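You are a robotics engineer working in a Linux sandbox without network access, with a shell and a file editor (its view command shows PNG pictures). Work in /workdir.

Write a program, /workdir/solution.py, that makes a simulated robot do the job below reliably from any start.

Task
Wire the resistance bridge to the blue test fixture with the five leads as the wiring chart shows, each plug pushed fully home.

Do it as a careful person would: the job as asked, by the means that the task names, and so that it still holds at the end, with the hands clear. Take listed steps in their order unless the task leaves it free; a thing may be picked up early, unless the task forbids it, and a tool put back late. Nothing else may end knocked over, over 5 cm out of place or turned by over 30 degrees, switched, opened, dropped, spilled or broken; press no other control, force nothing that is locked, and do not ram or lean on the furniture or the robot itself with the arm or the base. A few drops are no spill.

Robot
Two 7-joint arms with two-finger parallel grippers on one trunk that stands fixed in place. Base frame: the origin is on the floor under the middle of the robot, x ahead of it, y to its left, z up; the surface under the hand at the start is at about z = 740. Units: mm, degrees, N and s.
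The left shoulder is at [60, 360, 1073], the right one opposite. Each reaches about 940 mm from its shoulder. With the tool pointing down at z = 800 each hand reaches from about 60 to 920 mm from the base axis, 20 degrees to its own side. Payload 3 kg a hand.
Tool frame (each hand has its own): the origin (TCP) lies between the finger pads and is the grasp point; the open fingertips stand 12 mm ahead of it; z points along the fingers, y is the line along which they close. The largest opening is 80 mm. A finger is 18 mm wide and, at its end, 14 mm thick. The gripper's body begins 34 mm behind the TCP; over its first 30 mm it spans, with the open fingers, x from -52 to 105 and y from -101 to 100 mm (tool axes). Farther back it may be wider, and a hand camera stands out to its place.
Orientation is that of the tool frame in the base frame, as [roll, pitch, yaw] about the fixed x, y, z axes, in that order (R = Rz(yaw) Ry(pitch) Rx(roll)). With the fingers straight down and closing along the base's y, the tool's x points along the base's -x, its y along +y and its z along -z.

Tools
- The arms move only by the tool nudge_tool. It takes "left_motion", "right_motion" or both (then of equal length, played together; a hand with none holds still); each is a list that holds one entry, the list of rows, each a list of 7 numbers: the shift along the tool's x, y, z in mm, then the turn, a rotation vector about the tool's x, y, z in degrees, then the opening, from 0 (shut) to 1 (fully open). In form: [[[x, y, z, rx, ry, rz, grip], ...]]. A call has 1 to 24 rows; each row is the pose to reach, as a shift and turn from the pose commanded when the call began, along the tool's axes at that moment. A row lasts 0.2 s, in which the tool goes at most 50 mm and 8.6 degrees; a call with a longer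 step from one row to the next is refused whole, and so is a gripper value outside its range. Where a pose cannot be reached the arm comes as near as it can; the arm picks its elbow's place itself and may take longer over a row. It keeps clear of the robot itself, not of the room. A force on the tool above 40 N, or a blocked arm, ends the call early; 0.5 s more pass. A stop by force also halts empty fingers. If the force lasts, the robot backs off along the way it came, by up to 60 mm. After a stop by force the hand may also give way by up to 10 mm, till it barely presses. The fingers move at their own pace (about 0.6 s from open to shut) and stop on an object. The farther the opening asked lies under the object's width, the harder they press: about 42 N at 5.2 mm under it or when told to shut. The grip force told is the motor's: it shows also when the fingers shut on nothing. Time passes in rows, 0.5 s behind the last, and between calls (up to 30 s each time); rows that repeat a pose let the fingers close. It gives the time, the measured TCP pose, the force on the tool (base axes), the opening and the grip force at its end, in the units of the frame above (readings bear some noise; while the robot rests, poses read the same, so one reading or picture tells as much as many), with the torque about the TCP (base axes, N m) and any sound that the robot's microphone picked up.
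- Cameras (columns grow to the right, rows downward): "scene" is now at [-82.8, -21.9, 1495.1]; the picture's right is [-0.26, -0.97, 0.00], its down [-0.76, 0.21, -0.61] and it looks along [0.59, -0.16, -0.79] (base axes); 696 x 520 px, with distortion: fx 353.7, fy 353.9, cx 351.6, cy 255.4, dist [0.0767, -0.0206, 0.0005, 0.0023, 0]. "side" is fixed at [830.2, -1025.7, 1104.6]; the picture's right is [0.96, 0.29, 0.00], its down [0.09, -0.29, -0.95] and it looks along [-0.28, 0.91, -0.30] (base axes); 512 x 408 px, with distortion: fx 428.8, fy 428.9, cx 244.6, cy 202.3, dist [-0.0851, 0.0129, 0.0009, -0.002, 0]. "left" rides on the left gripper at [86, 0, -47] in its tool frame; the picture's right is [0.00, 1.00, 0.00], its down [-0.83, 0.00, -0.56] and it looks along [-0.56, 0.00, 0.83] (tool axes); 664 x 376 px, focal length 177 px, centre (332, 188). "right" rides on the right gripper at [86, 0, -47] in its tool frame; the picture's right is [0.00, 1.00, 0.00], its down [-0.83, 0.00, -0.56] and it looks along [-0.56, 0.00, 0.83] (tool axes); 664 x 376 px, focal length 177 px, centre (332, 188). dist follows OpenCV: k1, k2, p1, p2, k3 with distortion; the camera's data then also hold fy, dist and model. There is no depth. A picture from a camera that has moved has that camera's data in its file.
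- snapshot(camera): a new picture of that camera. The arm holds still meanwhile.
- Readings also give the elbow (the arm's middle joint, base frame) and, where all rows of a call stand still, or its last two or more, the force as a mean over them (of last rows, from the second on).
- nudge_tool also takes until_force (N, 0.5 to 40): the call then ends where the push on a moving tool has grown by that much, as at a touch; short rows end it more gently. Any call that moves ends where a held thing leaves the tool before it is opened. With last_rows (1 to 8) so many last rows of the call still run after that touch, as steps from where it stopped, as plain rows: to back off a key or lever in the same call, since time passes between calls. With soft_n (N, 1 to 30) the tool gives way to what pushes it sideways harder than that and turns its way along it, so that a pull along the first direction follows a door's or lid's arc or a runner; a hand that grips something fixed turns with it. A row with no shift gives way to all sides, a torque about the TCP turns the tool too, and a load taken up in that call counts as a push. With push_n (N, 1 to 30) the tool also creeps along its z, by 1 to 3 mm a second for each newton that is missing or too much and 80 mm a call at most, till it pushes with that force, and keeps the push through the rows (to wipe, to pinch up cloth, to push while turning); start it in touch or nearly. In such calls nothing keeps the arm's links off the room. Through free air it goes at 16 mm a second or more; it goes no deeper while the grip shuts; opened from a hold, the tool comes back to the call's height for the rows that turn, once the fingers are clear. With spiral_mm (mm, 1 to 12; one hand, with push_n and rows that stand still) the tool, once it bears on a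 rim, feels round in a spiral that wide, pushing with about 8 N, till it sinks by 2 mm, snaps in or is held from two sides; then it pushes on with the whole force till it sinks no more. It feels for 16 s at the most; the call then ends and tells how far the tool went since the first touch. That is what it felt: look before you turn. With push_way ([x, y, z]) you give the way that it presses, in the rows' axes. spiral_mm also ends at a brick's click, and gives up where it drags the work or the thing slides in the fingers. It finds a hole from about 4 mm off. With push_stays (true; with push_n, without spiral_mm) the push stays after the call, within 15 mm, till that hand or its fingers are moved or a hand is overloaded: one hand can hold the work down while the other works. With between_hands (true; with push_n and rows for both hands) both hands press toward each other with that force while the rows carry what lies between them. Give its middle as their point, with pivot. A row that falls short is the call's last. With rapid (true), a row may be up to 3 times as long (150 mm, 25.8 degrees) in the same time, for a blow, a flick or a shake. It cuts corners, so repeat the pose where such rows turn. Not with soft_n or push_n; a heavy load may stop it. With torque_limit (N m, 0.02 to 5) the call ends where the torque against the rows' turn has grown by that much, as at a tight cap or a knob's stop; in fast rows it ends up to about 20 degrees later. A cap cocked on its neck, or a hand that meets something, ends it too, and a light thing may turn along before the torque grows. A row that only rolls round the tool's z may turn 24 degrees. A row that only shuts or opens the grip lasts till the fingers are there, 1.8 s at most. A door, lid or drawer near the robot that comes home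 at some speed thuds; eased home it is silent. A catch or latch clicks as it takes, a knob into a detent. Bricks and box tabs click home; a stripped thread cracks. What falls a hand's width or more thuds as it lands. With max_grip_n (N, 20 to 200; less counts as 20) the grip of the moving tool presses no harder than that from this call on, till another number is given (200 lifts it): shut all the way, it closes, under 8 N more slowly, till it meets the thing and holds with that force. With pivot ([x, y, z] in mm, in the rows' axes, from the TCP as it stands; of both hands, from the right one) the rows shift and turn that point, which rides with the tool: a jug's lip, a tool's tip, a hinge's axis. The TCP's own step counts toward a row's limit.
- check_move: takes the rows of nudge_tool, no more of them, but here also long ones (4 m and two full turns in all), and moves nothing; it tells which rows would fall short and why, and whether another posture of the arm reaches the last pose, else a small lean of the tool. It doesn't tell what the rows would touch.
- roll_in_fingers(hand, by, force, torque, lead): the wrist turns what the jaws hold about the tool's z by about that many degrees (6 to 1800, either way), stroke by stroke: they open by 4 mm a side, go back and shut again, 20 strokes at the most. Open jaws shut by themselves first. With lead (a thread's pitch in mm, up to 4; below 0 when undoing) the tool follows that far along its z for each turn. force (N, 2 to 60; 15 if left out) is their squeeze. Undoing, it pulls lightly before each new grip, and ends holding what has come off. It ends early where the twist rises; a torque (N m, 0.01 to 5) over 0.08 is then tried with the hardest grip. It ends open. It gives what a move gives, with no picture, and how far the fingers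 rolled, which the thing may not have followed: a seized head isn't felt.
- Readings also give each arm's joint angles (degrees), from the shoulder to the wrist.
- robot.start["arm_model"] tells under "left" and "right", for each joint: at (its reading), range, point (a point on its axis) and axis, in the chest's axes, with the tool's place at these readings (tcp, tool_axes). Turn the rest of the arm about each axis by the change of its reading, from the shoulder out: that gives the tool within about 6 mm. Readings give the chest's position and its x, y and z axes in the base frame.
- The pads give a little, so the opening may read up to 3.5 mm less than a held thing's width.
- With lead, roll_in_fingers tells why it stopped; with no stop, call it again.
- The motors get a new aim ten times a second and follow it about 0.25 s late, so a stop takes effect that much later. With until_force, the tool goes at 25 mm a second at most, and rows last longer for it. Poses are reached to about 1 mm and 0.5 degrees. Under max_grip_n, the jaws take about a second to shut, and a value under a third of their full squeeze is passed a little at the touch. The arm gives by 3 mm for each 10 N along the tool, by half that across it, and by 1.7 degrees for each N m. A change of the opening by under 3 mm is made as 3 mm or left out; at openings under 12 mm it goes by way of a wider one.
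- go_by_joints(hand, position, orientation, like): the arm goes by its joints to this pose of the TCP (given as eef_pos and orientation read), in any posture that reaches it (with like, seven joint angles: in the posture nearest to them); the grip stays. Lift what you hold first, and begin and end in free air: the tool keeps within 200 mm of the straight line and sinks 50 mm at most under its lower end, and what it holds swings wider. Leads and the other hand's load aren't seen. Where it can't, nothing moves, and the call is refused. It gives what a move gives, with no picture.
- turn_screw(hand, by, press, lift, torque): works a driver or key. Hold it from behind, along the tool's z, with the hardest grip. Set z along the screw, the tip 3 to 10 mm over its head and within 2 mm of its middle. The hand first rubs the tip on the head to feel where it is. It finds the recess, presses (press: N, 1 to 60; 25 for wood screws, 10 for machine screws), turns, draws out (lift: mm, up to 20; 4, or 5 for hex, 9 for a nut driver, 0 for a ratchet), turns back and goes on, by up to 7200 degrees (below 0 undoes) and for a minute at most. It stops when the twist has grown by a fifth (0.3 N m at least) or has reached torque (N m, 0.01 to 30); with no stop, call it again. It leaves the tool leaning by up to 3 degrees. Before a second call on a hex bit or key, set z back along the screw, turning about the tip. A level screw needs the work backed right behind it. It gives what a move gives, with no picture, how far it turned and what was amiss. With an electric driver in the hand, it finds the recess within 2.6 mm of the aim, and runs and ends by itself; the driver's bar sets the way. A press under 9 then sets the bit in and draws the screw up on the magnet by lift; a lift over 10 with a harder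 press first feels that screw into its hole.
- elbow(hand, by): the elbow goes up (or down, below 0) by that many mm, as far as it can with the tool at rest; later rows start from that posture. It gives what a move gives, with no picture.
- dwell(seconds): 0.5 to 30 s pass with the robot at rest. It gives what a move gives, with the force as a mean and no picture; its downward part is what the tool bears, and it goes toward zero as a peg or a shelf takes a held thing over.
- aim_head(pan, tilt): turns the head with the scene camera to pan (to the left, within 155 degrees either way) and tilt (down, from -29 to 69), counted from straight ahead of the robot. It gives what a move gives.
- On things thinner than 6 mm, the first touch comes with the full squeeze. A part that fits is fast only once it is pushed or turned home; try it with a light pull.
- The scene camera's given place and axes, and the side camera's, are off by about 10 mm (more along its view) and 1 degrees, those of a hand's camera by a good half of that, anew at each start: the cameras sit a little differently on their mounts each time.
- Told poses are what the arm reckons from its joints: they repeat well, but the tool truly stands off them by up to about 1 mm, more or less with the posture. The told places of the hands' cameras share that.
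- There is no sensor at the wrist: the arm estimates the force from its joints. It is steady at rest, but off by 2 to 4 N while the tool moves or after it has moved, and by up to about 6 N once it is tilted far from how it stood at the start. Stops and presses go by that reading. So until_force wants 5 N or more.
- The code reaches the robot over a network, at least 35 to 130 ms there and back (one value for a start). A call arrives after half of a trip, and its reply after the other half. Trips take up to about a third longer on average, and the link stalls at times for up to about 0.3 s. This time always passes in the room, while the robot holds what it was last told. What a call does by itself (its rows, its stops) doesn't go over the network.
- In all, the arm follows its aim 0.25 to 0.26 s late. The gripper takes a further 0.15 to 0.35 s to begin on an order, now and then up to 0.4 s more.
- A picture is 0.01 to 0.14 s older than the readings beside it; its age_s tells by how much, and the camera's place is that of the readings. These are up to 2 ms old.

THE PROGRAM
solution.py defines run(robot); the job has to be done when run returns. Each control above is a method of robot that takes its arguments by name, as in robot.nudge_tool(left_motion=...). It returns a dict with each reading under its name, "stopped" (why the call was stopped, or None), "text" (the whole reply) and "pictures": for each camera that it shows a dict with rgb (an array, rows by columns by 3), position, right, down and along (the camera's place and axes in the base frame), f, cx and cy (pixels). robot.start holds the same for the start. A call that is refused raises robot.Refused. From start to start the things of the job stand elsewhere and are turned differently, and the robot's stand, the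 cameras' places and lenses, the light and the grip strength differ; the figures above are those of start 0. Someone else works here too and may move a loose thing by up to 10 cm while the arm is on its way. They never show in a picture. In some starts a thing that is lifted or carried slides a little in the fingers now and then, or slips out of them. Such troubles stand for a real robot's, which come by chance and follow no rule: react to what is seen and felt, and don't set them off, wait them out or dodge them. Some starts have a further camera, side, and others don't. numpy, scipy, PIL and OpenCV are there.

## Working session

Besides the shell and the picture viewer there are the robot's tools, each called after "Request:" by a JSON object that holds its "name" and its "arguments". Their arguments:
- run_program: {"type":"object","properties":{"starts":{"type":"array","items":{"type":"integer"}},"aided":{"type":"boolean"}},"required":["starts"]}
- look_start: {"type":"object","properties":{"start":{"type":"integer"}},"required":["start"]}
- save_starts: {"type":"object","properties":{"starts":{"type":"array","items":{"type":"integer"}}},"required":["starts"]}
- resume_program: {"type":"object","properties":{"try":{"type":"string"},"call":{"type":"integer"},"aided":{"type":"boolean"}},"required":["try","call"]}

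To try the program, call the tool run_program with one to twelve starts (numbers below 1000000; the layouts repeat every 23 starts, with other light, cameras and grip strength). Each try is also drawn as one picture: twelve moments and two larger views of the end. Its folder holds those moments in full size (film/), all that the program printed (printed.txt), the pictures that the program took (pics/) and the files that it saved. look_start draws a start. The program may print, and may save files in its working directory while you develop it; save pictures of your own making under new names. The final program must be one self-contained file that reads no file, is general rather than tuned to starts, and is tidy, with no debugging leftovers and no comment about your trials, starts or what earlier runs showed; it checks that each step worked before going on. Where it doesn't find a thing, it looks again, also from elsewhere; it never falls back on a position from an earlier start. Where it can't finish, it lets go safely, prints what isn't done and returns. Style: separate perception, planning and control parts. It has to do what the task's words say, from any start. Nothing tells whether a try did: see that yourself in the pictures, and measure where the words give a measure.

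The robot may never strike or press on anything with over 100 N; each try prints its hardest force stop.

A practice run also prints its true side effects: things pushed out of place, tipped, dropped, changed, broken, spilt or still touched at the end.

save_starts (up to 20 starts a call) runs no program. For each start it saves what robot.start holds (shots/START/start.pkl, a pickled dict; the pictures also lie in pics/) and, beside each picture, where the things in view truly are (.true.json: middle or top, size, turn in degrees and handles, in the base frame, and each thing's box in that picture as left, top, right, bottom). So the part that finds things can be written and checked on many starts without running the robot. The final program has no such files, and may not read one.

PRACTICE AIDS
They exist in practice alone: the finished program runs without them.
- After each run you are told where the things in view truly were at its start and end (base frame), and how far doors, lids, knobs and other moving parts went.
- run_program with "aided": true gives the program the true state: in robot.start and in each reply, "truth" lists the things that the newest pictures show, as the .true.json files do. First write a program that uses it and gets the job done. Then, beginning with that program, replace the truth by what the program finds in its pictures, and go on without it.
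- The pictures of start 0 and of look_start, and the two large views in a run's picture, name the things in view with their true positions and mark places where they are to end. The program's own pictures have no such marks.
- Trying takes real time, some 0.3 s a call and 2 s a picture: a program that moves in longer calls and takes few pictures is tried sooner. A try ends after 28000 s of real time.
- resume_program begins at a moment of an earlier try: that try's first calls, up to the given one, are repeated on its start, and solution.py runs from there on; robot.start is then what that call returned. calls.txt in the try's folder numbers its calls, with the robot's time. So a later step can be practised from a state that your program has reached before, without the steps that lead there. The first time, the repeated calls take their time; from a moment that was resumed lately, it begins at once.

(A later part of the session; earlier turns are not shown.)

```bash
cd /workdir && cat src/c_leads.py
```

```text
# =============================================================================
# Perception: leads and plugs
# =============================================================================

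def ramp(values, low, high):
    return np.clip((values - low) / (high - low), 0.0, 1.0)


def colour_shares(rgb):
    """How much each pixel of a white-balanced image looks like each bright lead."""
    red, green, blue = np.moveaxis(rgb / (rgb.max(axis=-1, keepdims=True) + 6.0), -1, 0)
    return {"red": ramp(red - np.maximum(green, blue), 0.2, 0.45),
            "yellow": ramp(np.minimum(red, green) - blue, 0.24, 0.44),
            "green": ramp(green - np.maximum(red, blue), 0.08, 0.24),
            "blue": ramp(blue - red, 0.32, 0.5)}


def behind_hand(view, points):
    """Whether points are out of the picture or may be hidden by the fingers."""
    column, row = np.moveaxis(view.project(points) - view.centre, -1, 0)
    reach = (view.opening / 2 + 14) * 1.8 + 20 + 1.1 * (row - 42)
    return (row > 140) | (row < -186) | (np.abs(column) > 330) | ((row > 42) & (np.abs(column) < reach))


class TopView:
    """A patch of the table seen from straight above, pieced together from views."""

    def __init__(self, views, bench, low, high, step):
        self.frame, self.low, self.step = bench.frame, np.array(low, float), step
        self.eye = views[0].position if len(views) == 1 else None
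        right, inward = np.meshgrid(*(np.arange(a, b, step) for a, b in zip(low, high)))
        self.places = self.frame.point(right[..., None], inward[..., None], PLUG_RADIUS - 1.0)
        nearest = np.full(right.shape, np.inf)
        self.shares = {name: np.zeros(right.shape, np.float32) for name in COLOURS + ("pin",)}
        for view in views:
            hidden = behind_hand(view, self.places)
            for block in bench.boxes() + bench.seated_plugs():
                hidden |= Block(block.frame, np.subtract(block.low, 2), np.add(block.high, 2)).hides(
                    view.position, self.places)
            distance = np.where(hidden, np.inf, np.linalg.norm(self.places - view.position, axis=-1))
            rgb = np.nan_to_num(view.sample(view.rgb, self.places)) / bench.white.astype(np.float32)
            for name, share in self.classify(rgb, hidden).items():
                np.copyto(self.shares[name], share, where=distance < nearest, casting="unsafe")
            nearest = np.minimum(nearest, distance)
        self.seen = np.isfinite(nearest)

    def disc(self, width):
        size = 2 * int(width / self.step / 2) + 1
        return cv2.getStructuringElement(cv2.MORPH_ELLIPSE, (size, size))

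    def classify(self, rgb, hidden):
        rgb = cv2.GaussianBlur(rgb, (0, 0), 0.6 / self.step) + 1.0
        shares = colour_shares(rgb)
        lightest, darkest = rgb.max(axis=-1), rgb.min(axis=-1)
        other = hidden | (sum(shares.values()) > 0.3)
        mat = np.where(other, np.median(lightest[~other]), lightest)
        ground = cv2.medianBlur(np.clip(mat, 1, 255).astype(np.uint8), 2 * int(25 / self.step) + 1)
        shares["black"] = np.clip(np.log(ground / lightest) / 0.35, -0.2, 2.0)
        shares["pin"] = np.clip(np.log(darkest / ground) / 0.5, -0.4, 1.5)
        return shares

    def pixels(self, points):
        """Where points show.  With a single view, their height counts."""
        if self.eye is not None:
            rays = points - self.eye
            points = self.eye + rays * (self.places[0, 0, 2] - self.eye[2]) / rays[..., 2:]
        return (self.frame.local(points)[..., :2] - self.low) / self.step

    def value(self, image, points):
        column, row = np.moveaxis(self.pixels(points), -1, 0)
        return ndimage.map_coordinates(image, [row, column], order=1)

    def lead_mask(self, colour):
        """Where a lead of this colour shows.  Black must stand out from shadows."""
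        share = self.shares[colour]
        if colour == "black":
            share = cv2.morphologyEx(share, cv2.MORPH_TOPHAT, self.disc(17))
        return cv2.morphologyEx((share > 0.6).astype(np.uint8), cv2.MORPH_OPEN, self.disc(2.5)) > 0


# What tells a plug from above.  Each cue is a strip that has to stand out against one or two
# others; a strip is (back, front, from, to) along and across the plug.
PLUG_CUES = (
    ("lead", (-16, 9, 3.5, 6), [(-16, 9, 8, 10)]),
    ("lead", (-16, 9, -6, -3.5), [(-16, 9, -10, -8)]),
    ("lead", (5, 9, -5, 5), [(12, 16, -5, 5)]),
    ("lead", (-16.5, -12, -6, 6), [(-29, -23, 5, 7), (-29, -23, -7, -5)]),
    ("lead", (-40, -22, -1, 1), [(-40, -26, 5, 7), (-40, -26, -7, -5)]),
    ("pin", (12.5, 26, -0.8, 0.8), [(12.5, 26, 3.5, 5.5), (12.5, 26, -5.5, -3.5)]),
)


def plug_scores(top, colour, middles, headings, dips=0.0):
    """How much it looks as if a plug lay at each of these poses, from 0 to 1."""
    dips = np.radians(dips + 0.0 * headings)[:, None]
    axes = np.cos(dips) * direction(headings) - np.sin(dips) * UP
    sides = np.cross(axes, -UP if top.eye is None else middles - top.eye)
    origins = top.pixels(middles)
    lengthwise, crosswise = (top.pixels(middles + way / np.linalg.norm(way, axis=1, keepdims=True)) - origins
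                             for way in (axes, sides))
    maps = np.stack([origins, lengthwise, crosswise], axis=-1).transpose(1, 0, 2).astype(np.float32)

    def mean(image, strip):
        along, across = np.meshgrid(np.linspace(*strip[:2], 5), np.linspace(*strip[2:], 4))
        columns, rows = maps @ np.array([np.ones(along.size), along.ravel(), across.ravel()], np.float32)
        return cv2.remap(image, columns, rows, cv2.INTER_LINEAR).mean(axis=1)

    logs = []
    for kind, strip, others in PLUG_CUES:
        image = top.shares[colour if kind == "lead" else kind]
        contrasts = [mean(image, strip) - mean(image, other) for other in others]
        contrast = (np.min(contrasts, axis=0) + np.mean(contrasts, axis=0)) / 2
        logs.append(np.log(0.04 + np.tanh(1.3 * np.maximum(contrast, 0))))
    return np.exp(np.mean(logs, axis=0))


def refine_plug(tops, plug):
    """The best pose near that of the plug, with its score.  Two views also give its height and dip."""
    near, lifts = range(-3, 4), range(-3, 4) if len(tops) > 1 else [0]
    grid = np.array(list(itertools.product((-2, 0, 2), near, near, lifts, lifts)), float)
    for size in (1.0, 1.0, 0.5, 0.3, 0.15):
        steps = size * grid * [1.5, 0.7, 2.0, 1.0, 3.5]
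        middles = plug.along(steps[:, :1]) + steps[:, 1:2] * direction(plug.heading + 90) + steps[:, 3:4] * UP
        headings, dips = plug.heading + steps[:, 2], plug.dip + steps[:, 4]
        scores = np.mean([plug_scores(top, plug.colour, middles, headings, dips) for top in tops], axis=0)
        best = np.argmax(scores)
        plug = Plug(plug.colour, middles[best], wrap(headings[best]), float(scores[best]), dips[best])
    return plug


def resting(plug, table):
    """A plug's pose from two views, brought in line with how a plug can lie.

    Its shadow and its drooping cable make the back of a plug look low, most of all a black one.
    """
    bias, doubt = (6.0, 3.5) if plug.colour == "black" else (1.8, 2.2)
    dip = plug.dip + bias if abs(plug.dip + bias) > doubt else 0.0
    height = table + PLUG_RADIUS + (BODY_FRONT if dip > 0 else BODY_BACK) * np.sin(np.radians(dip))
    on_cable = plug.middle[2] > height + 2.8
    return replace(plug, middle=plug.middle if on_cable else np.append(plug.middle[:2], height), dip=dip)


def find_plugs(top, colour, count):
    """The best few matches for a loose plug of this colour, best first."""
    stride = max(1, round(2.0 / top.step))
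    body = cv2.GaussianBlur(top.shares[colour], (0, 0), 4.0 / top.step)[::stride, ::stride]
    seeds = top.places[::stride, ::stride][body > (0.3 if colour == "black" else 0.6)][:30000] + UP
    if len(seeds) == 0:
        return []
    headings = np.arange(0.0, 360.0, 10.0)
    scores = np.array([plug_scores(top, colour, seeds, np.full(len(seeds), heading)) for heading in headings])
    best, plugs = scores.max(axis=0), []
    while len(plugs) < count + 3 and best.max() > 0.1:
        peak = np.argmax(best)
        plugs.append(refine_plug([top], Plug(colour, seeds[peak], headings[np.argmax(scores[:, peak])])))
        best[np.linalg.norm(seeds - seeds[peak], axis=1) < 25] = 0
    return sorted(plugs, key=lambda plug: -plug.score)[:count]


def trace_cable(top, plug, length=420.0, stride=10.0):
    """Points along the cable, from the plug's end on."""
    share = cv2.GaussianBlur(top.lead_mask(plug.colour).astype(np.float32), (0, 0), 1.5 / top.step)
    bends = np.arange(-24.0, 24.1, 3.0)
    paths = plug.along(PLUG_END)[None, None]
    headings, scores = np.array([plug.heading + 180.0]), np.zeros(1)
    for _ in range(int(length / stride)):
        turns = (headings[:, None] + bends).ravel()
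        parents = np.repeat(np.arange(len(paths)), len(bends))
        steps = stride * direction(turns)
        probes = paths[parents, -1][:, None] + steps[:, None] * np.array([0.33, 0.67, 1.0])[:, None]
        gains = scores[parents] + top.value(share, probes).mean(axis=1) - np.tile((bends / 35) ** 2, len(paths))
        order = np.argsort(-gains)
        cells = np.round(np.column_stack([probes[order, -1, :2] / 1.5, turns[order] / 8]))
        keep = order[np.sort(np.unique(cells, axis=0, return_index=True)[1])[:120]]
        paths = np.concatenate([paths[parents[keep]], probes[keep, -1:]], axis=1)
        headings, scores = turns[keep], gains[keep]
    return paths[0]



def cable_end(top, other):
    """Follows a cable from its other plug to where it is last seen, and gives the way back from there."""
    path = trace_cable(top, other, 480.0)
    shown = top.value(cv2.dilate(top.lead_mask(other.colour).astype(np.float32), top.disc(5)), path) > 0.5
    runs = np.nonzero(np.convolve(shown, np.ones(3), "valid") == 3)[0]
    return path[:runs[-1] + 3][::-1] if len(runs) else None


def lead_clutter(top, colour):
    """Where leads of other colours lie: 1 for a cable and 4 for a plug."""
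    bright = {name: top.lead_mask(name).astype(np.uint8) for name in COLOURS[:4]}
    masks = dict(bright, black=(top.lead_mask("black") & (cv2.dilate(sum(bright.values()), top.disc(18)) == 0)))
    masks = [mask.astype(np.uint8) for name, mask in masks.items() if name != colour]
    return np.max([mask + 3 * cv2.morphologyEx(mask, cv2.MORPH_OPEN, top.disc(9)) for mask in masks],
                  axis=0).astype(np.float32)


def bright_colour(rgb):
    """The bright colour that most of these white-balanced pixels have, or None."""
    shares = {name: share.mean() for name, share in colour_shares(np.nan_to_num(rgb)).items()}
    return max(shares, key=shares.get) if max(shares.values()) > 0.45 else None


def seated_colour(view, bench, box, index):
    """The colour of the plug in a socket, or None, from a picture of the panel from in front and above."""
    panel, right = bench.panels[box], (index - 2) * SOCKET_PITCH
    body = view.sample(view.rgb, panel.point(right + np.arange(-3.0, 3.1)[None, :, None],
                                             np.arange(-26.0, -14.0)[:, None, None], SOCKET_HEIGHT))
    paper = median_colour(view, panel.point(np.arange(-100.0, 100.0)[None, :, None], 0.0, 48.0))
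    return bright_colour(body / bench.white) or ("black" if np.median(body) < 0.5 * paper.mean() else None)


def held_colour(view, bench, hand, back):
    """The colour of the plug between the fingers, given the place of its body's back."""
    steps = np.arange(-3.0, 3.1, 0.5)
    places = back + steps[None, :, None] * hand.axes[:, 1] + steps[:, None, None] * UP
    return bright_colour(view.sample(view.rgb, places) / bench.white) or "black"


def likeliest_ends(top, plugs, count):
    """Of several matches for a plug, those that look best and have a long cable behind them."""
    def merit(plug):
        mask = cv2.dilate(top.lead_mask(plug.colour).astype(np.float32), top.disc(3))
        return plug.score + 0.3 * top.value(mask, trace_cable(top, plug, 150.0)).mean()
    return sorted(plugs, key=merit, reverse=True)[:count]
```

```bash
cd /workdir && cat src/h_plan.py src/m_arm.py
```

```text
# =============================================================================
# Planning: room and reach
# =============================================================================

SHOULDER = np.array([60.0, -360.0, 1073.0])
ARM_SPAN, WRIST_OFFSET, HAND_LENGTH = 708.0, 88.0, 210.0
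UPPER_ARM, FOREARM, FOREARM_KINK = 326.6, 392.8, 12.1
ELBOW_SWING = 60.0      # inwards from straight up, which keeps the wrist from flipping over
ROLL_RANGE, LEAST_BEND, LEAST_ELBOW_HEADING = (-209.0, 119.0), 15.0, 18.0
TRAVEL_HEIGHT = 122.0
RELEASE_OPENING = 24.0
FINGER_THICKNESS = 14.0
HOME_DEPTH = 16.5

# The parts of the hand, each an outline in the tool's (x, z) with a half width along y.
HAND_PARTS = (
    ([(-32, -100), (-32, -64), (-26, -34), (26, -34), (32, -64), (32, -100)], 101),
    ([(-25, -44), (-52, -44), (-52, -82)], 16),
    ([(25, -88), (69, -58), (86, -47), (106, -64), (87, -80)], 22),
    ([(-52, -190), (-52, -90), (52, -90), (52, -190)], 52),
)
HAND_POINTS = np.array([(x, y, z) for outline, half in HAND_PARTS for a, b in zip(outline, outline[1:])
                        for x, z in np.linspace(a, b, int(np.hypot(*np.subtract(a, b)) / 10) + 2)
                        for y in np.linspace(-half, half, half // 6 + 2)])


def finger_points(opening):
    return np.array([(x, side * (opening / 2 + share * (FINGER_THICKNESS + 0.45 * (12 - z))), z)
                     for x in (-9, 9) for z in (12, 0, -12, -24) for side in (-1, 1) for share in (0, 0.5, 1)])


def touch_height(lean):
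    """The TCP's height over the table when the fingertips touch it."""
    return 12.0 * np.cos(np.radians(lean)) + 9.0 * abs(np.sin(np.radians(lean)))


def spare_reach(pose):
    """How much further the arm could stretch in this pose."""
    z = pose.axes[:, 2]
    span = pose.position - HAND_LENGTH * z - SHOULDER
    return ARM_SPAN - np.hypot(np.linalg.norm(np.cross(span, z)) - WRIST_OFFSET, span @ z)


def posture(pose):
    """The elbow's place, the wrist's bend and the hand's roll in this pose, with the elbow swung inwards."""
    x, y, z = pose.axes.T
    flange, swing = pose.position - HAND_LENGTH * z, np.radians(ELBOW_SWING)
    forearm = direction(heading_of(flange - SHOULDER) - 30.0)
    for _ in range(5):
        offset = unit(forearm - (forearm @ z) * z)
        wrist = flange - WRIST_OFFSET * offset
        span, along = min(np.linalg.norm(wrist - SHOULDER), ARM_SPAN), unit(wrist - SHOULDER)
        out = np.cos(swing) * unit(UP - along[2] * along) + np.sin(swing) * direction(heading_of(along) + 90.0)
        angle = np.arccos((span ** 2 + FOREARM ** 2 - UPPER_ARM ** 2) / (2 * span * FOREARM))
        elbow = wrist - FOREARM * (np.cos(angle) * along - np.sin(angle) * out)
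        angle += np.radians(FOREARM_KINK)
        forearm = np.cos(angle) * along - np.sin(angle) * out
    level = heading_of(forearm) - pose.heading
    roll = level + wrap(np.degrees(np.arctan2(offset @ y, -offset @ x)) - level)
    return elbow, np.degrees(np.arccos(forearm @ z)), roll


def joints_allow(pose):
    elbow, bend, roll = posture(pose)
    return (heading_of(elbow - SHOULDER) > LEAST_ELBOW_HEADING and bend > LEAST_BEND
            and ROLL_RANGE[0] + 12 < roll < ROLL_RANGE[1] - 12)


def has_room(bench, pose, opening, margin=2.5):
    """Whether the hand can come down to this pose without meeting a box, a seated plug or the table."""
    if min(spare_reach(pose), spare_reach(pose.shifted(40 * UP)) + 5) < margin - 2.5:
        return False
    body = pose.position + HAND_POINTS @ pose.axes.T
    if body[:, 2].min() < bench.table + 7.5:
        return False
    points = np.concatenate([body, pose.position + finger_points(opening) @ pose.axes.T])
    points = points[points[:, 2] < bench.table + 110 + margin]
    return (all(box.distance(points).min() > margin for box in bench.boxes())
            and all(plug.distance(points).min() > margin - 2 for plug in bench.seated_plugs(bottom=0))
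            and joints_allow(pose))


def within_reach(pose):
    """The pose, drawn towards the shoulder as far as the arm needs."""
    while spare_reach(pose) < 0:
        pose = pose.shifted(5.0 * unit((SHOULDER - pose.position) * [1, 1, 0]))
    return pose


# =============================================================================
# Planning: what to do with a lead
# =============================================================================

INSERT, SHIFT, RAKE = "insert", "shift", "rake"
INSERT_LEANS = {BRIDGE: (26.0,), FIXTURE: (26.0, 17.0, 9.0)}
LANDING_AREA = ((-165.0, -225.0), (440.0, -100.0))


@dataclass
class Action:
    """Fingers come down at a pose.  They then insert the plug, or shift or rake the lead to the end pose."""
    kind: str
    pose: Pose
    opening: float
    cost: float
    behind: float = 0.0
    end: Pose = None
    plug: Plug = None


class Planner:
    """Finds the best next action for one end of a lead.

    A plug that can't be taken as its socket needs is first brought into the open: the lead is
    lifted there by any part that the fingers can get at, or raked there with the fingertips.
    """

    def __init__(self, bench, top, colour, box, failures):
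        self.bench, self.top, self.box, self.failures = bench, top, box, failures
        self.clutter = lead_clutter(top, colour)

    def on_table(self, place, heading, lean):
        return Pose(np.array([*place[:2], self.bench.table + touch_height(lean)]), unwound(heading), lean)

    def crowding(self, places, headings, along, half_width):
        """The area of other leads in rectangles at these places, in units of a finger on a cable."""
        ahead, aside = (grid.ravel() for grid in np.meshgrid(np.arange(along[0], along[1] + 0.1, 2.0),
                                                             np.arange(-half_width, half_width + 0.1, 2.0)))
        angles = np.radians(np.atleast_1d(headings))[:, None]
        offsets = np.stack([ahead * np.cos(angles) - aside * np.sin(angles),
                            ahead * np.sin(angles) + aside * np.cos(angles), 0 * angles * ahead], axis=-1)
        return self.top.value(self.clutter, np.reshape(places, (-1, 1, 3)) + offsets).sum(axis=1) * 4.0 / 90.0

    def grasp(self, kind, place, heading, skew, lean, thickness, play, cost, behind):
        """A grasp whose fingers turn the lead by the skew as they shut."""
        opening = (thickness + 17 * abs(np.sin(np.radians(skew)))) / np.cos(np.radians(skew)) + 2 * play
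        pose = self.on_table(place, heading + skew, lean)
        cost += abs(skew) / 30 + (skew / 30) ** 2 + self.awkwardness(pose)
        crowding = self.crowding(pose.position, pose.heading, (-10, 12), opening / 2 + FINGER_THICKNESS + 1)[0]
        cost += (3.0 if kind == INSERT else 2.0) * crowding
        return Action(kind, pose, max(opening, 16.0), cost, behind)

    def awkwardness(self, pose):
        """The cost of a wrist near its stop, and of trying again what has failed."""
        repeats = sum(np.linalg.norm(pose.position - old.position) < 15 and abs(pose.heading - old.heading) < 8
                      and abs(pose.lean - old.lean) < 5 for old in self.failures)
        return 1.5 * repeats + max(0.0, abs(pose.heading - WRIST_MIDDLE) - 140) / 30

    def cheapest(self, actions, limit):
        for action in sorted(actions, key=lambda action: action.cost):
            if action.cost < limit and has_room(self.bench, action.pose, action.opening):
                yield action

    def insertion(self, plug, limit):
        """The best grasp from which the plug can go straight into its socket."""
        action = next(self.cheapest([
            self.grasp(INSERT, plug.along(-behind), plug.heading, skew, lean - plug.dip, 2 * PLUG_RADIUS, play,
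                       abs(behind - 10) / 10 + (26 - lean) / 60 + (6 - play) / 8, behind)
            for behind in (10, 7, 13) for skew in range(-30, 31, 10) for lean in INSERT_LEANS[self.box]
            for play in (6, 3.5)], limit), None)
        return action and replace(action, plug=plug)

    @staticmethod
    def stations(plug, cable):
        """Places along the lead: place, heading towards its end, distance behind the plug, thickness."""
        if plug:
            yield plug.along(20), plug.heading, -20, 4.0
            for behind in (-5, 2, 10):
                yield plug.along(-behind), plug.heading, behind, 2 * PLUG_RADIUS
        for k in range(1, len(cable) - 1, 2):
            yield cable[k], heading_of(cable[k - 1] - cable[k + 1]), 10 * k - PLUG_END, 4.0

    def shift(self, plug, cable, limit):
        """The best way to lift the lead's end and lay it down in the open."""
        actions = [self.grasp(SHIFT, place, heading + flip, skew, lean, thickness, 4.5,
                              2.0 + abs(lean) / 60 + max(behind - 10, 0) / 40 + (thickness < 5), behind)
                   for place, heading, behind, thickness in self.stations(plug, cable)
                   for flip in (0, 180) for skew in range(-45, 46, 15)
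                   for lean in ((-46, -35, -24, -12, 0, 12, 26) if behind < 30 else (-25, 0, 20))]
        for action in itertools.islice(self.cheapest(actions, limit), 6):
            action.end, cost = self.landing(action, cable)
            if action.end and action.cost + cost < limit:
                action.cost += cost
                return action
        return None

    def landing(self, action, cable):
        """Where to set down a held lead so that its plug can then be taken, and at what cost."""
        grip, stub = action.pose, min(action.behind, 140.0)
        anchor = cable[min(int(action.behind / 10) + 20, len(cable) - 1)]
        flip = 180.0 * (direction(grip.heading) @ (grip.position - anchor) < 0)
        grid = np.array(list(itertools.product(*(np.arange(a, b + 1, 8.0) for a, b in zip(*LANDING_AREA)),
                                               (-20.0, 0.0, 20.0))))
        plugs = self.bench.frame.point(grid[:, :1], grid[:, 1:2], PLUG_RADIUS)
        headings = heading_of((plugs - anchor).T) + grid[:, 2]
        grips = plugs - stub * direction(headings)
        stretch = np.linalg.norm(grips - anchor, axis=1) - np.linalg.norm(grip.position - anchor)
        costs = ((stretch / 50) ** 2 + np.linalg.norm(grips - grip.position, axis=1) / 150 + abs(grid[:, 2]) / 50)
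        near = np.argsort(costs)[:700]
        costs[near] += (0.5 * self.crowding(plugs[near], headings[near], (-24, 28), 12)
                        + 0.8 * self.crowding(plugs[near], headings[near], (-24, 6), 30))
        for k in near[np.argsort(costs[near])][:250]:
            end = self.on_table(grips[k], headings[k] + flip, grip.lean)
            later = self.on_table(plugs[k] - 10 * direction(headings[k]), headings[k], INSERT_LEANS[BRIDGE][0])
            if (abs(end.heading - grip.heading) < 100 and has_room(self.bench, end, RELEASE_OPENING)
                    and has_room(self.bench, later, RELEASE_OPENING, margin=12.0)):
                return end, costs[k]
        return None, np.inf

    def rake(self, plug, cable, limit):
        """The best stroke that draws the lead away from the boxes."""
        frame, actions = self.bench.frame, []
        for place, heading, behind, thickness in self.stations(plug, cable):
            for slant, (flip, lean), goal in itertools.product(range(-30, 31, 15), ((0, 26), (180, -46)),
                                                               (-85, -110, -135)):
                way = direction(frame.heading + 180 + slant)
                across = abs(way @ direction(heading + 90))
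                length = (frame.local(place)[1] - goal) / np.cos(np.radians(slant))
                if across < 0.7 or length < 35 or behind < -10:
                    continue
                gap = 3 + thickness * (0.5 + abs(lean) / 90) + 20 * np.sqrt(1 - across ** 2) / across
                pose = self.on_table(place - gap * way, frame.heading + slant + flip, lean)
                cost = (4.0 + abs(behind - 10) / 50 + abs(slant) / 40 + (goal + 135) / 50 + self.awkwardness(pose)
                        + 2.0 * self.crowding(pose.position, heading_of(way), (-8, 4), 22)[0]
                        + 0.4 * self.crowding(pose.position, heading_of(way), (0, gap + length + 6), 30)[0])
                actions.append(Action(RAKE, pose, 14.0, cost, behind, pose.shifted((gap + length) * way)))
        return next((action for action in self.cheapest(actions, limit) if all(
            has_room(self.bench, action.pose.towards(action.end, share), action.opening)
            for share in (0.25, 0.5, 1.0))), None)

    def best(self, plug, cable, limit, may_insert=True):
        """The cheapest action of any kind.  The plug is None if only its cable shows."""
        action = self.insertion(plug, limit) if plug and may_insert else None
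        for search in (self.shift, self.rake):
            action = search(plug, cable, action.cost if action else limit) or action
        return action


def working_order(wiring):
    """(colour, box, socket) from the inner sockets outwards, so no cable hangs before a free socket."""
    ends = [(colour, box, sockets[box]) for colour, sockets in wiring.items() for box in (BRIDGE, FIXTURE)]
    return sorted(ends, key=lambda end: (4 - end[2] if end[1] == BRIDGE else end[2], end[1]))

# =============================================================================
# Control: one arm
# =============================================================================

class Arm:
    """Moves one arm through poses, and keeps its latest readings."""

    MAX_ROWS, MAX_TURN = 20, 8.4
    FULL_OPENING = 80.0
    POSTURE = [-55.0, -60.0, 75.0, 135.0, 60.0, 75.0, -25.0]

    def __init__(self, robot, side):
        self.robot, self.side = robot, side
        self.reply = robot.start
        self.opening = self.FULL_OPENING
        self.snapped = False

    def reading(self, name):
        return np.array(self.reply[f"{self.side}_{name}"], float)

    @property
    def position(self):
        return self.reading("eef_pos")

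    @property
    def width(self):
        return float(self.reading("width"))

    @property
    def force(self):
        return self.reading("ft_force")

    @property
    def axes(self):
        return Rotation.from_euler("xyz", self.reading("orientation"), degrees=True).as_matrix()

    @property
    def pose(self):
        axes = self.axes
        heading = unwound(heading_of(axes[:, 1]) - 90.0)
        return Pose(self.position, heading, np.degrees(np.arctan2(-axes[2, 0], -axes[2, 2])))

    def rows_to(self, poses):
        """The rows that lead through these poses, with a few more in front if the hand stands askew."""
        position, axes = self.position, self.axes
        moves = [np.concatenate([(pose.position - position) @ axes,
                                 Rotation.from_matrix(axes.T @ pose.axes).as_rotvec(degrees=True)]) for pose in poses]
        count = int(np.linalg.norm(moves[0][3:]) / self.MAX_TURN) + 1
        moves = [moves[0] * k / count for k in range(1, count)] + moves
        return [[*map(float, move), self.opening / self.FULL_OPENING] for move in moves]

    def play(self, rows, **options):
        self.reply = self.robot.nudge_tool(**{f"{self.side}_motion": [rows]}, **options)
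        self.snapped |= "snap" in str(self.reply.get("heard"))
        [log('      SHORT', l[-90:], self.reading('joint angles')) for l in self.reply['text'].split('\n') if 'out of reach' in l]
        return self.reply["stopped"] is None

    def nudge(self, shift, rows=2, **options):
        """Shifts the commanded pose, which under load is not the measured one."""
        row = [*map(float, shift @ self.axes), 0.0, 0.0, 0.0, self.opening / self.FULL_OPENING]
        return self.play([row] * rows, **options)

    def tilt(self, angle, about):
        """Adds to the commanded lean, turning about a place."""
        count = int(abs(angle) / 1.2) + 1
        rows = [[0.0, 0.0, 0.0, 0.0, -angle * min((k + 1) / count, 1.0), 0.0, self.opening / self.FULL_OPENING]
                for k in range(count + 1)]
        return self.play(rows, pivot=[*map(float, (about - self.position) @ self.axes)])

    def go(self, *targets, step=35.0, turn=7.0, **options):
        """Moves through the poses, by at most step mm and turn degrees a row; False if stopped."""
        path, last = [], self.pose
        for target in targets:
            angle = np.hypot(target.heading - last.heading, target.lean - last.lean)
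            count = int(max(np.linalg.norm(target.position - last.position) / step, angle / turn)) + 1
            path += [last.towards(target, (k + 1) / count) for k in range(count)]
            last = target
        calls = -(-len(path) // self.MAX_ROWS)
        for part in np.array_split(np.arange(len(path)), calls):
            if not self.play(self.rows_to([path[k] for k in part]), **options):
                return False
        return True

    def settle(self, target, tolerance=0.6):
        """Corrects the pose until it is within the tolerance."""
        for _ in range(3):
            if np.linalg.norm(self.position - target.position) < tolerance:
                break
            self.go(target)

    def is_at(self, pose, distance=2.5, angle=2.5):
        askew = np.degrees(Rotation.from_matrix(self.axes.T @ pose.axes).magnitude())
        return np.linalg.norm(self.position - pose.position) < distance and askew < angle

    def take_posture(self):
        """Goes to a high pose by the joints, with the elbow swung inwards."""
        self.reply = self.robot.go_by_joints(hand=self.side, position=[470.0, -280.0, 1070.0],
                                             orientation=[180.0, 0.0, 180.0], like=self.POSTURE)

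    def keep_posture(self):
        """Brings the elbow back to its swing; the tool stays where it is unless the posture is lost."""
        elbow = posture(self.pose)[0]
        log('      posture', self.reading('joint angles'), self.reading('elbow') - elbow) if abs(elbow[2] - self.reading("elbow")[2]) > 20 else 0
        if abs(elbow[2] - self.reading("elbow")[2]) > 20:
            self.reply = self.robot.elbow(hand=self.side, by=float(elbow[2] - self.reading("elbow")[2]))
        if np.linalg.norm(elbow - self.reading("elbow")) > 150 or self.reading("joint angles")[5] < 0:
            log('      POSTURE LOST', self.reading('joint angles'), self.reading('elbow') - elbow)
            self.go(within_reach(self.pose.at_height(1000.0)))
            self.take_posture()

    def grip(self, opening):
        self.opening = opening
        self.nudge(np.zeros(3))

    def picture(self):
        return self.robot.snapshot(camera=self.side)["pictures"][self.side]
```

```bash
cd /workdir && cat src/n_scout.py src/p_hand.py
```

```text
# =============================================================================
# Control: looking
# =============================================================================

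CAMERA = np.array([86.0, 0.0, -47.0])
SEARCH_POSES = [Pose(np.array([x, y, NOMINAL_TABLE + 250.0]), heading, 20.0) for x, y, heading in (
    (450, -150, 20), (450, 0, 20), (400, -300, 45), (450, -150, -20), (400, 150, -10), (450, 100, 55))]
LABEL_HEIGHTS = ((49.5, 62.0), (49.0, 64.0))
FRONT_VIEW, FURTHER_VIEWS = (0, -165, 165), ((0, -250, 190), (-100, -220, 180), (100, -220, 180))
PLAIN_MATCH, SURE_MATCH, FAR_MOVE = 0.55, 0.66, 12.0
PLAIN_PLUG = {colour: 0.62 if colour == "black" else 0.5 for colour in COLOURS}


class Scout:
    """Takes the hand's camera round the bench and keeps what is known of it up to date."""

    def __init__(self, arm):
        self.arm, self.mount = arm, Mount()
        self.bench, self.faces = None, []

    def view(self):
        return View(self.arm.picture(), self.mount, self.arm.opening)

    def look(self, frame, place, turn, lean):
        """A picture with the camera at a place in a panel's frame."""
        heading = unwound(frame.heading + turn)
        self.arm.keep_posture()
        self.arm.go(within_reach(Pose(frame.point(*place) - hand_axes(heading, lean) @ CAMERA, heading, lean)))
        return self.view()

    def look_down(self, right, inward):
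        """A picture of the table around a place in the bench's frame."""
        return self.look(self.bench.frame, (right + 25, min(inward, -45), 185), 90, -10)

    def search(self):
        """Looks about till one picture shows both rows of sockets; gives the bridge's first."""
        for pose in SEARCH_POSES:
            self.arm.go(pose)
            for row in find_panels(self.view(), NOMINAL_TABLE):
                for right in (0, 130, -130):
                    view = self.look(row, (right, -200, 170), 0, 15)
                    panels = find_panels(view, NOMINAL_TABLE)
                    if len(panels) == 2:
                        return view, sorted(panels, key=lambda panel: blueness(view, panel))
        raise Unfinished("the bridge and the fixture weren't found")

    def survey(self):
        """Measures the camera's mount and both panels."""
        first, panels = self.search()
        between = Panel((panels[0].middle + panels[1].middle) / 2, panels[BRIDGE].heading)
        views = [first, self.look(between, (10, -170, 150), -40, 10), self.look(between, (0, -130, 190), 0, -20),
                 self.look(between, (0, -160, 150), 45, 10)]
        fronts = [self.look(panel, (0, -140, 118), 0, 30) for panel in panels]
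        for _ in range(3):
            self.mount, panels, misses = calibrate(views + fronts, panels, self.mount)
        if len(misses) < 20 or np.median(np.abs(misses)) > 0.8:
            raise Unfinished("the sockets couldn't be measured")
        self.bench = Bench(panels[BRIDGE], panels, mat_colour(views[2], between))
        self.faces = [Face(*seen) for seen in zip(fronts, panels, LABEL_HEIGHTS)]

    def chart(self):
        """Reads the wiring chart, from further places if need be."""
        for place in ((130, -40, 380), (70, -60, 400), (190, -60, 400), (130, -120, 330)):
            wiring = read_chart(self.look(self.bench.frame, place, 0, 36), self.bench, self.faces)
            if wiring:
                return wiring
        raise Unfinished("the wiring chart couldn't be read")

    def follow(self, view, box):
        """Notes where a picture shows a box to stand; gives how far it has moved, or None if it isn't seen."""
        known, face, plugged = self.bench.panels[box], self.faces[box], self.bench.plugged_sockets(box)
        score, panel = face.locate(view, known, 8, plugged)
        if score < SURE_MATCH:
            score, panel = max((score, panel), face.locate(view, known, 110, plugged), key=lambda pair: pair[0])
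        aside, inward, _ = known.local(panel.middle)
        log('    follow', box, '%.2f' % score, known.local(panel.middle)[:2], '%.1f' % (panel.heading - known.heading))
        if score < PLAIN_MATCH:
            return None
        if abs(aside) > 1.5 or abs(inward) > 3.0 or abs(panel.heading - known.heading) > 2.0:
            self.bench.panels[box] = panel
        return np.hypot(aside, inward)

    def face_box(self, box):
        """A picture of a box's panel from in front, wherever the box now stands."""
        places = [FRONT_VIEW] + list(FURTHER_VIEWS)
        for _ in range(8):
            view = self.look(self.bench.panels[box], places[0], 0, 20)
            moved = self.follow(view, box)
            if moved is not None and moved < FAR_MOVE and places[0] == FRONT_VIEW:
                return view
            places = places[1:] + places[:1] if moved is None else [FRONT_VIEW] + list(FURTHER_VIEWS)
        raise Unfinished(f"the {BOX_NAMES[box]} wasn't found again")

    def overview(self):
        """The whole strip of table in front of the boxes."""
        rights = sorted((-130, 60, 250, 440), reverse=self.bench.frame.local(self.arm.position)[0] > 150)
        return TopView([self.look_down(right, -110) for right in rights], self.bench, (-230, -290), (560, 90), 1.25)

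    def around(self, view, place, reach):
        right, inward, _ = self.bench.frame.local(place)
        return TopView([view], self.bench, (right - reach, max(inward - reach, -320)),
                       (right + reach, inward + reach), 1.0)

    def close_up(self, colour, place):
        """The table around a place, and the plug of this colour that lies there, if any."""
        for _ in range(2):
            top = self.around(self.look_down(*self.bench.frame.local(place)[:2]), place, 125)
            plug = next((plug for plug in find_plugs(top, colour, 1) if plug.score > PLAIN_PLUG[colour]), None)
            if plug is None or np.linalg.norm((plug.middle - place)[:2]) < 50:
                break
            place = plug.middle
        return top, plug

    def measure(self, top, plug):
        """The plug with its height and dip, from a second picture taken from its side."""
        frame = self.bench.frame
        side = min(direction(plug.heading + 90), direction(plug.heading - 90), key=lambda way: way @ frame.inward)
        right, inward, _ = frame.local(plug.along(-25) + 130 * side)
        view = self.look(frame, (right, inward, 185), plug.heading - frame.heading, -10)
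        aside = self.around(view, plug.middle, 70)
        measured = refine_plug([top, aside], plug)
        log('   measure %.2f -> %.2f dip %.1f lift %.1f' % (plug.score, measured.score, measured.dip, measured.middle[2] - plug.middle[2]), (measured.middle - plug.middle)[:2])
        return resting(measured, self.bench.table) if measured.score > 0.8 * plug.score else plug

    def seated(self, box):
        """The colour of the plug in each socket of a box, or None."""
        view = self.face_box(box)
        return [seated_colour(view, self.bench, box, index) for index in range(5)]

# =============================================================================
# Control: handling a lead
# =============================================================================

PLUG_WIDTHS = (9.5, 13.8)
TOUCH_FORCE, DRAG_FORCE, FIRM_PUSH, HARD_PUSH = 7.0, 14.0, 17.0, 26.0
ROCKING = (0.0, 2.5, -2.5, 5.0, -5.0, 0.0)
ENTERED = 4.0


class Mishap(Exception):
    """A step didn't work, and may be tried again."""


class Hemmed(Mishap):
    """Another lead keeps the fingers from getting a good hold of the plug."""


@dataclass
class Hold:
    """How a plug sits in the hand: its tip in the tool's axes, and the lean at which it is level."""
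    tip: np.ndarray
    lean: float


class Handler:
    """Carries out the planner's actions.  Each begins and ends at the travelling height."""

    def __init__(self, arm, scout):
        self.arm, self.scout, self.bench = arm, scout, scout.bench
        self.taken = self.rest_force = None
        self.aim = 0.0      # how far to the right of where they are seen the sockets are felt

    def raised(self, pose):
        return within_reach(pose.at_height(self.bench.table + TRAVEL_HEIGHT))

    def inland(self, pose):
        """The pose, moved in from the front edge of the table."""
        frame = self.bench.frame
        return pose.shifted(max(0.0, -185.0 - frame.local(pose.position)[1]) * frame.inward)

    def rise(self):
        pose = self.arm.pose
        waypoints = [pose.shifted(40 * UP)] if pose.position[2] < self.bench.table + TRAVEL_HEIGHT - 50 else []
        self.arm.go(*waypoints, self.raised(pose), step=20.0)

    def come_down(self, pose, beyond=3.0):
        """Brings the fingertips down to a pose, or on to what they meet before."""
        hover = pose.shifted(16 * UP)
        if not (self.arm.go(self.raised(pose), pose.at_height(self.bench.table + 80), step=30.0)
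                and self.arm.go(hover, step=5.0, until_force=DRAG_FORCE)):
            raise Mishap("the way down is blocked")
        self.arm.settle(hover)
        if not self.arm.is_at(hover):
            raise Mishap("the place is out of reach")
        self.arm.go(pose.shifted(-beyond * UP), step=2.0, until_force=TOUCH_FORCE)
        log('    down', self.arm.position - pose.position, self.arm.force, self.arm.reply['stopped'] is not None, self.arm.reading('joint angles'))

    def release(self):
        self.arm.grip(max(self.arm.opening, RELEASE_OPENING))
        self.taken = None
        self.rise()

    def take(self, action):
        """Shuts the fingers on a lead."""
        self.arm.opening = action.opening
        self.come_down(action.pose)
        if action.kind == INSERT and self.arm.position[2] > action.pose.position[2] + 2.5:
            raise Hemmed("a finger stands on another lead")
        self.arm.grip(0.0)
        self.taken = self.arm.pose
        log('    took', self.arm.width, self.arm.position - action.pose.position)

    def lay(self, pose):
        """Sets down what the fingers hold."""
        if self.arm.go(self.raised(pose), pose.at_height(self.bench.table + 80), step=20.0):
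            self.arm.go(pose.shifted(12 * UP), step=5.0, until_force=DRAG_FORCE)
            self.arm.go(pose, step=3.0, until_force=TOUCH_FORCE)
        self.release()

    def let_go(self):
        """Puts back whatever the fingers still hold, and rises."""
        if self.taken and self.arm.width > 0.5 and self.arm.position[2] > self.taken.position[2] + 10:
            self.rise()
            self.lay(self.inland(self.taken))
        else:
            self.release()

    def shift(self, action):
        self.take(action)
        if self.arm.width < 0.5:
            raise Mishap("the fingers shut on nothing")
        way = [self.taken.shifted(40 * UP), self.raised(self.inland(self.taken)), self.raised(action.end)]
        if not self.arm.go(*way, step=5.0, until_force=DRAG_FORCE):
            log('    shift stopped', self.arm.reply['stopped'], self.arm.force)
            raise Mishap("the lead is caught, or has slipped")
        self.lay(action.end)

    def rake(self, action):
        self.arm.opening = action.opening
        self.come_down(action.pose)
        end = action.end.at_height(self.arm.position[2] + 0.6)
        free = self.arm.go(end, step=5.0, until_force=DRAG_FORCE)
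        log('    raked', self.arm.position - end.position, self.arm.force, self.arm.reply['stopped'])
        self.arm.nudge(3 * unit(action.pose.position - action.end.position) + 3 * UP)
        self.rise()
        if not free:
            raise Mishap("the lead is caught")

    def check_hold(self):
        if not PLUG_WIDTHS[0] < self.arm.width < PLUG_WIDTHS[1]:
            log('    width', self.arm.width, self.arm.reply['stopped'], self.bench.frame.local(self.arm.position))
            raise Mishap("no single plug is between the fingers")

    def at_socket(self, end, hold, depth):
        """The pose in which the held plug's tip is this deep in the end's socket."""
        panel = self.bench.panels[end.box]
        tip = panel.socket(end.index) + depth * panel.inward + self.aim * panel.right
        return Pose(tip - hand_axes(panel.heading, hold.lean) @ hold.tip, unwound(panel.heading), hold.lean)

    def tip_place(self, end, hold):
        """The held plug's tip against the mouth of the socket: to the right, in, and up."""
        panel = self.bench.panels[end.box]
        mouth = panel.socket(end.index) + self.aim * panel.right
        return panel.local(self.arm.position + self.arm.axes @ hold.tip) - panel.local(mouth)

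    def insert(self, action, end):
        """Takes a loose plug to its socket and pushes it home."""
        arm, plug = self.arm, action.plug
        self.take(action)
        self.check_hold()
        taken, shut = self.taken, replace(plug, middle=plug.along(-action.behind), heading=self.taken.heading)
        hold = Hold((shut.along(action.behind + PIN_TIP) - taken.position) @ taken.axes * [1, 0, 1],
                    taken.lean + plug.dip)
        front, lifted = self.raised(self.at_socket(end, hold, -45)), self.raised(self.inland(taken))
        moved = (arm.go(taken.shifted(40 * UP), lifted, step=5.0, until_force=DRAG_FORCE)
                 and arm.go(Pose(lifted.position, front.heading, front.lean), front, step=25.0))
        self.check_hold()
        if not moved:
            raise Mishap("the lead is caught")
        view = self.scout.view()
        back = arm.position + arm.axes @ hold.tip - (PIN_TIP - BODY_BACK) * direction(front.heading)
        if held_colour(view, self.bench, arm.pose, back) != end.colour:
            raise Mishap("another plug is between the fingers")
        moved = self.scout.follow(view, end.box)
        if moved is None or moved > FAR_MOVE:
            self.scout.face_box(end.box)
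        arm.go(self.raised(self.at_socket(end, hold, -30)), step=20.0)
        end.at_socket = True
        if not arm.go(self.at_socket(end, hold, -25).shifted(20 * UP), self.at_socket(end, hold, -9),
                      step=5.0, until_force=DRAG_FORCE):
            raise Mishap("the way to the socket is blocked")
        self.check_hold()
        if not any(self.enter(end, hold, offset) for offset in (0.0, 4.0, -4.0)):
            self.withdraw(end)
            raise Mishap("the pin didn't find the socket")
        self.push_home(end, hold)

    def reseat(self, end, depth):
        """Takes a new hold of a plug that is this deep in its socket, and pushes it home."""
        lean = INSERT_LEANS[BRIDGE][0]
        hold = Hold(np.array([PIN_TIP + 10.0, 0.0, PLUG_RADIUS - touch_height(lean)]) @ hand_axes(0.0, lean), lean)
        self.arm.opening = RELEASE_OPENING
        self.come_down(self.at_socket(end, hold, depth), beyond=0.0)
        self.arm.settle(self.at_socket(end, hold, depth), tolerance=0.4)
        self.rest_force, self.arm.snapped = self.arm.force, False
        self.arm.grip(0.0)
        self.taken = Pose(self.bench.panels[end.box].point((end.index - 2) * SOCKET_PITCH, -130, touch_height(lean)),
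                          self.arm.pose.heading, lean)
        self.check_hold()
        self.push_home(end, hold)

    def withdraw(self, end):
        """Draws the plug back from the panel, or leaves it in its socket if that holds it."""
        back = self.arm.pose.shifted(-35 * self.bench.panels[end.box].inward)
        if not self.arm.go(back, step=2.0, until_force=TOUCH_FORCE + 2):
            log('    left in', self.arm.position - back.position)
            self.release()

    def enter(self, end, hold, offset):
        """Feels the pin into the socket, aiming this much above it; whether it went in."""
        arm, inward = self.arm, self.bench.panels[end.box].inward
        before = self.at_socket(end, hold, -9).shifted(offset * UP)
        arm.settle(before, tolerance=0.4)
        if not arm.is_at(before):
            raise Mishap("the socket is out of reach")
        self.rest_force, arm.snapped = arm.force, False
        arm.go(before.shifted(23 * inward), step=1.5, until_force=TOUCH_FORCE)
        log('    enter', offset, self.tip_place(end, hold), 'aim %.1f' % self.aim, arm.snapped)
        if self.tip_place(end, hold)[1] < ENTERED + 2 and arm.width > PLUG_WIDTHS[0]:
            arm.nudge(np.zeros(3), rows=4, push_n=11.0, spiral_mm=5.0, push_way=[*map(float, inward @ arm.axes)])
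            log('    spiral', self.tip_place(end, hold), str(arm.reply['stopped'])[31:50], arm.snapped)
        self.check_hold()
        if self.tip_place(end, hold)[1] < ENTERED and not arm.snapped:
            arm.nudge(-10 * inward)
            return False
        return True

    def push_home(self, end, hold):
        """Pushes an entered plug till it snaps in, and lets go of it.

        A plug that slants in the fingers finds its socket too high or too low, and would wedge.
        So the hand first turns about the pin by as much, and then rocks if need be.
        """
        arm, panel, tilt = self.arm, self.bench.panels[end.box], 0.0
        aside, _, rise = self.tip_place(end, hold)
        slant = np.degrees(np.clip(rise, -7, 7) / np.linalg.norm(hold.tip)) if abs(rise) > 0.8 else 0.0
        for angle in slant + np.array(ROCKING):
            if not arm.snapped and angle != tilt:
                arm.tilt(angle - tilt, panel.socket(end.index) + 4 * panel.inward)
                log('      rock %.1f' % angle, self.tip_place(end, hold), '%.1f' % arm.pose.lean, 'SNAP' * arm.snapped)
                tilt = angle
            self.press(end, hold, FIRM_PUSH, HOME_DEPTH + 6)
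        self.press(end, hold, HARD_PUSH, HOME_DEPTH + 8)
        arm.nudge(-0.2 * max((self.rest_force - arm.force) @ panel.inward - 4, 0) * panel.inward)
        if not arm.snapped:
            self.withdraw(end)
            raise Mishap("the plug didn't go home")
        self.aim += 0.5 * np.clip(aside, -2, 2)
        self.release()

    def press(self, end, hold, force, depth):
        """Pushes in short steps till the plug snaps in, or this force or depth is reached."""
        arm, inward = self.arm, self.bench.panels[end.box].inward
        while (not arm.snapped and (self.rest_force - arm.force) @ inward < force
               and self.tip_place(end, hold)[1] < depth and arm.nudge(1.2 * inward)):
            log('      push', self.tip_place(end, hold)[[1, 0, 2]], (arm.force - self.rest_force) @ hand_axes(heading_of(inward), 0) * [1, 1, -1], '%.1f' % arm.width, '%.1f %.1f' % (arm.pose.heading - heading_of(inward), arm.pose.lean - hold.lean), 'SNAP' * arm.snapped)
```

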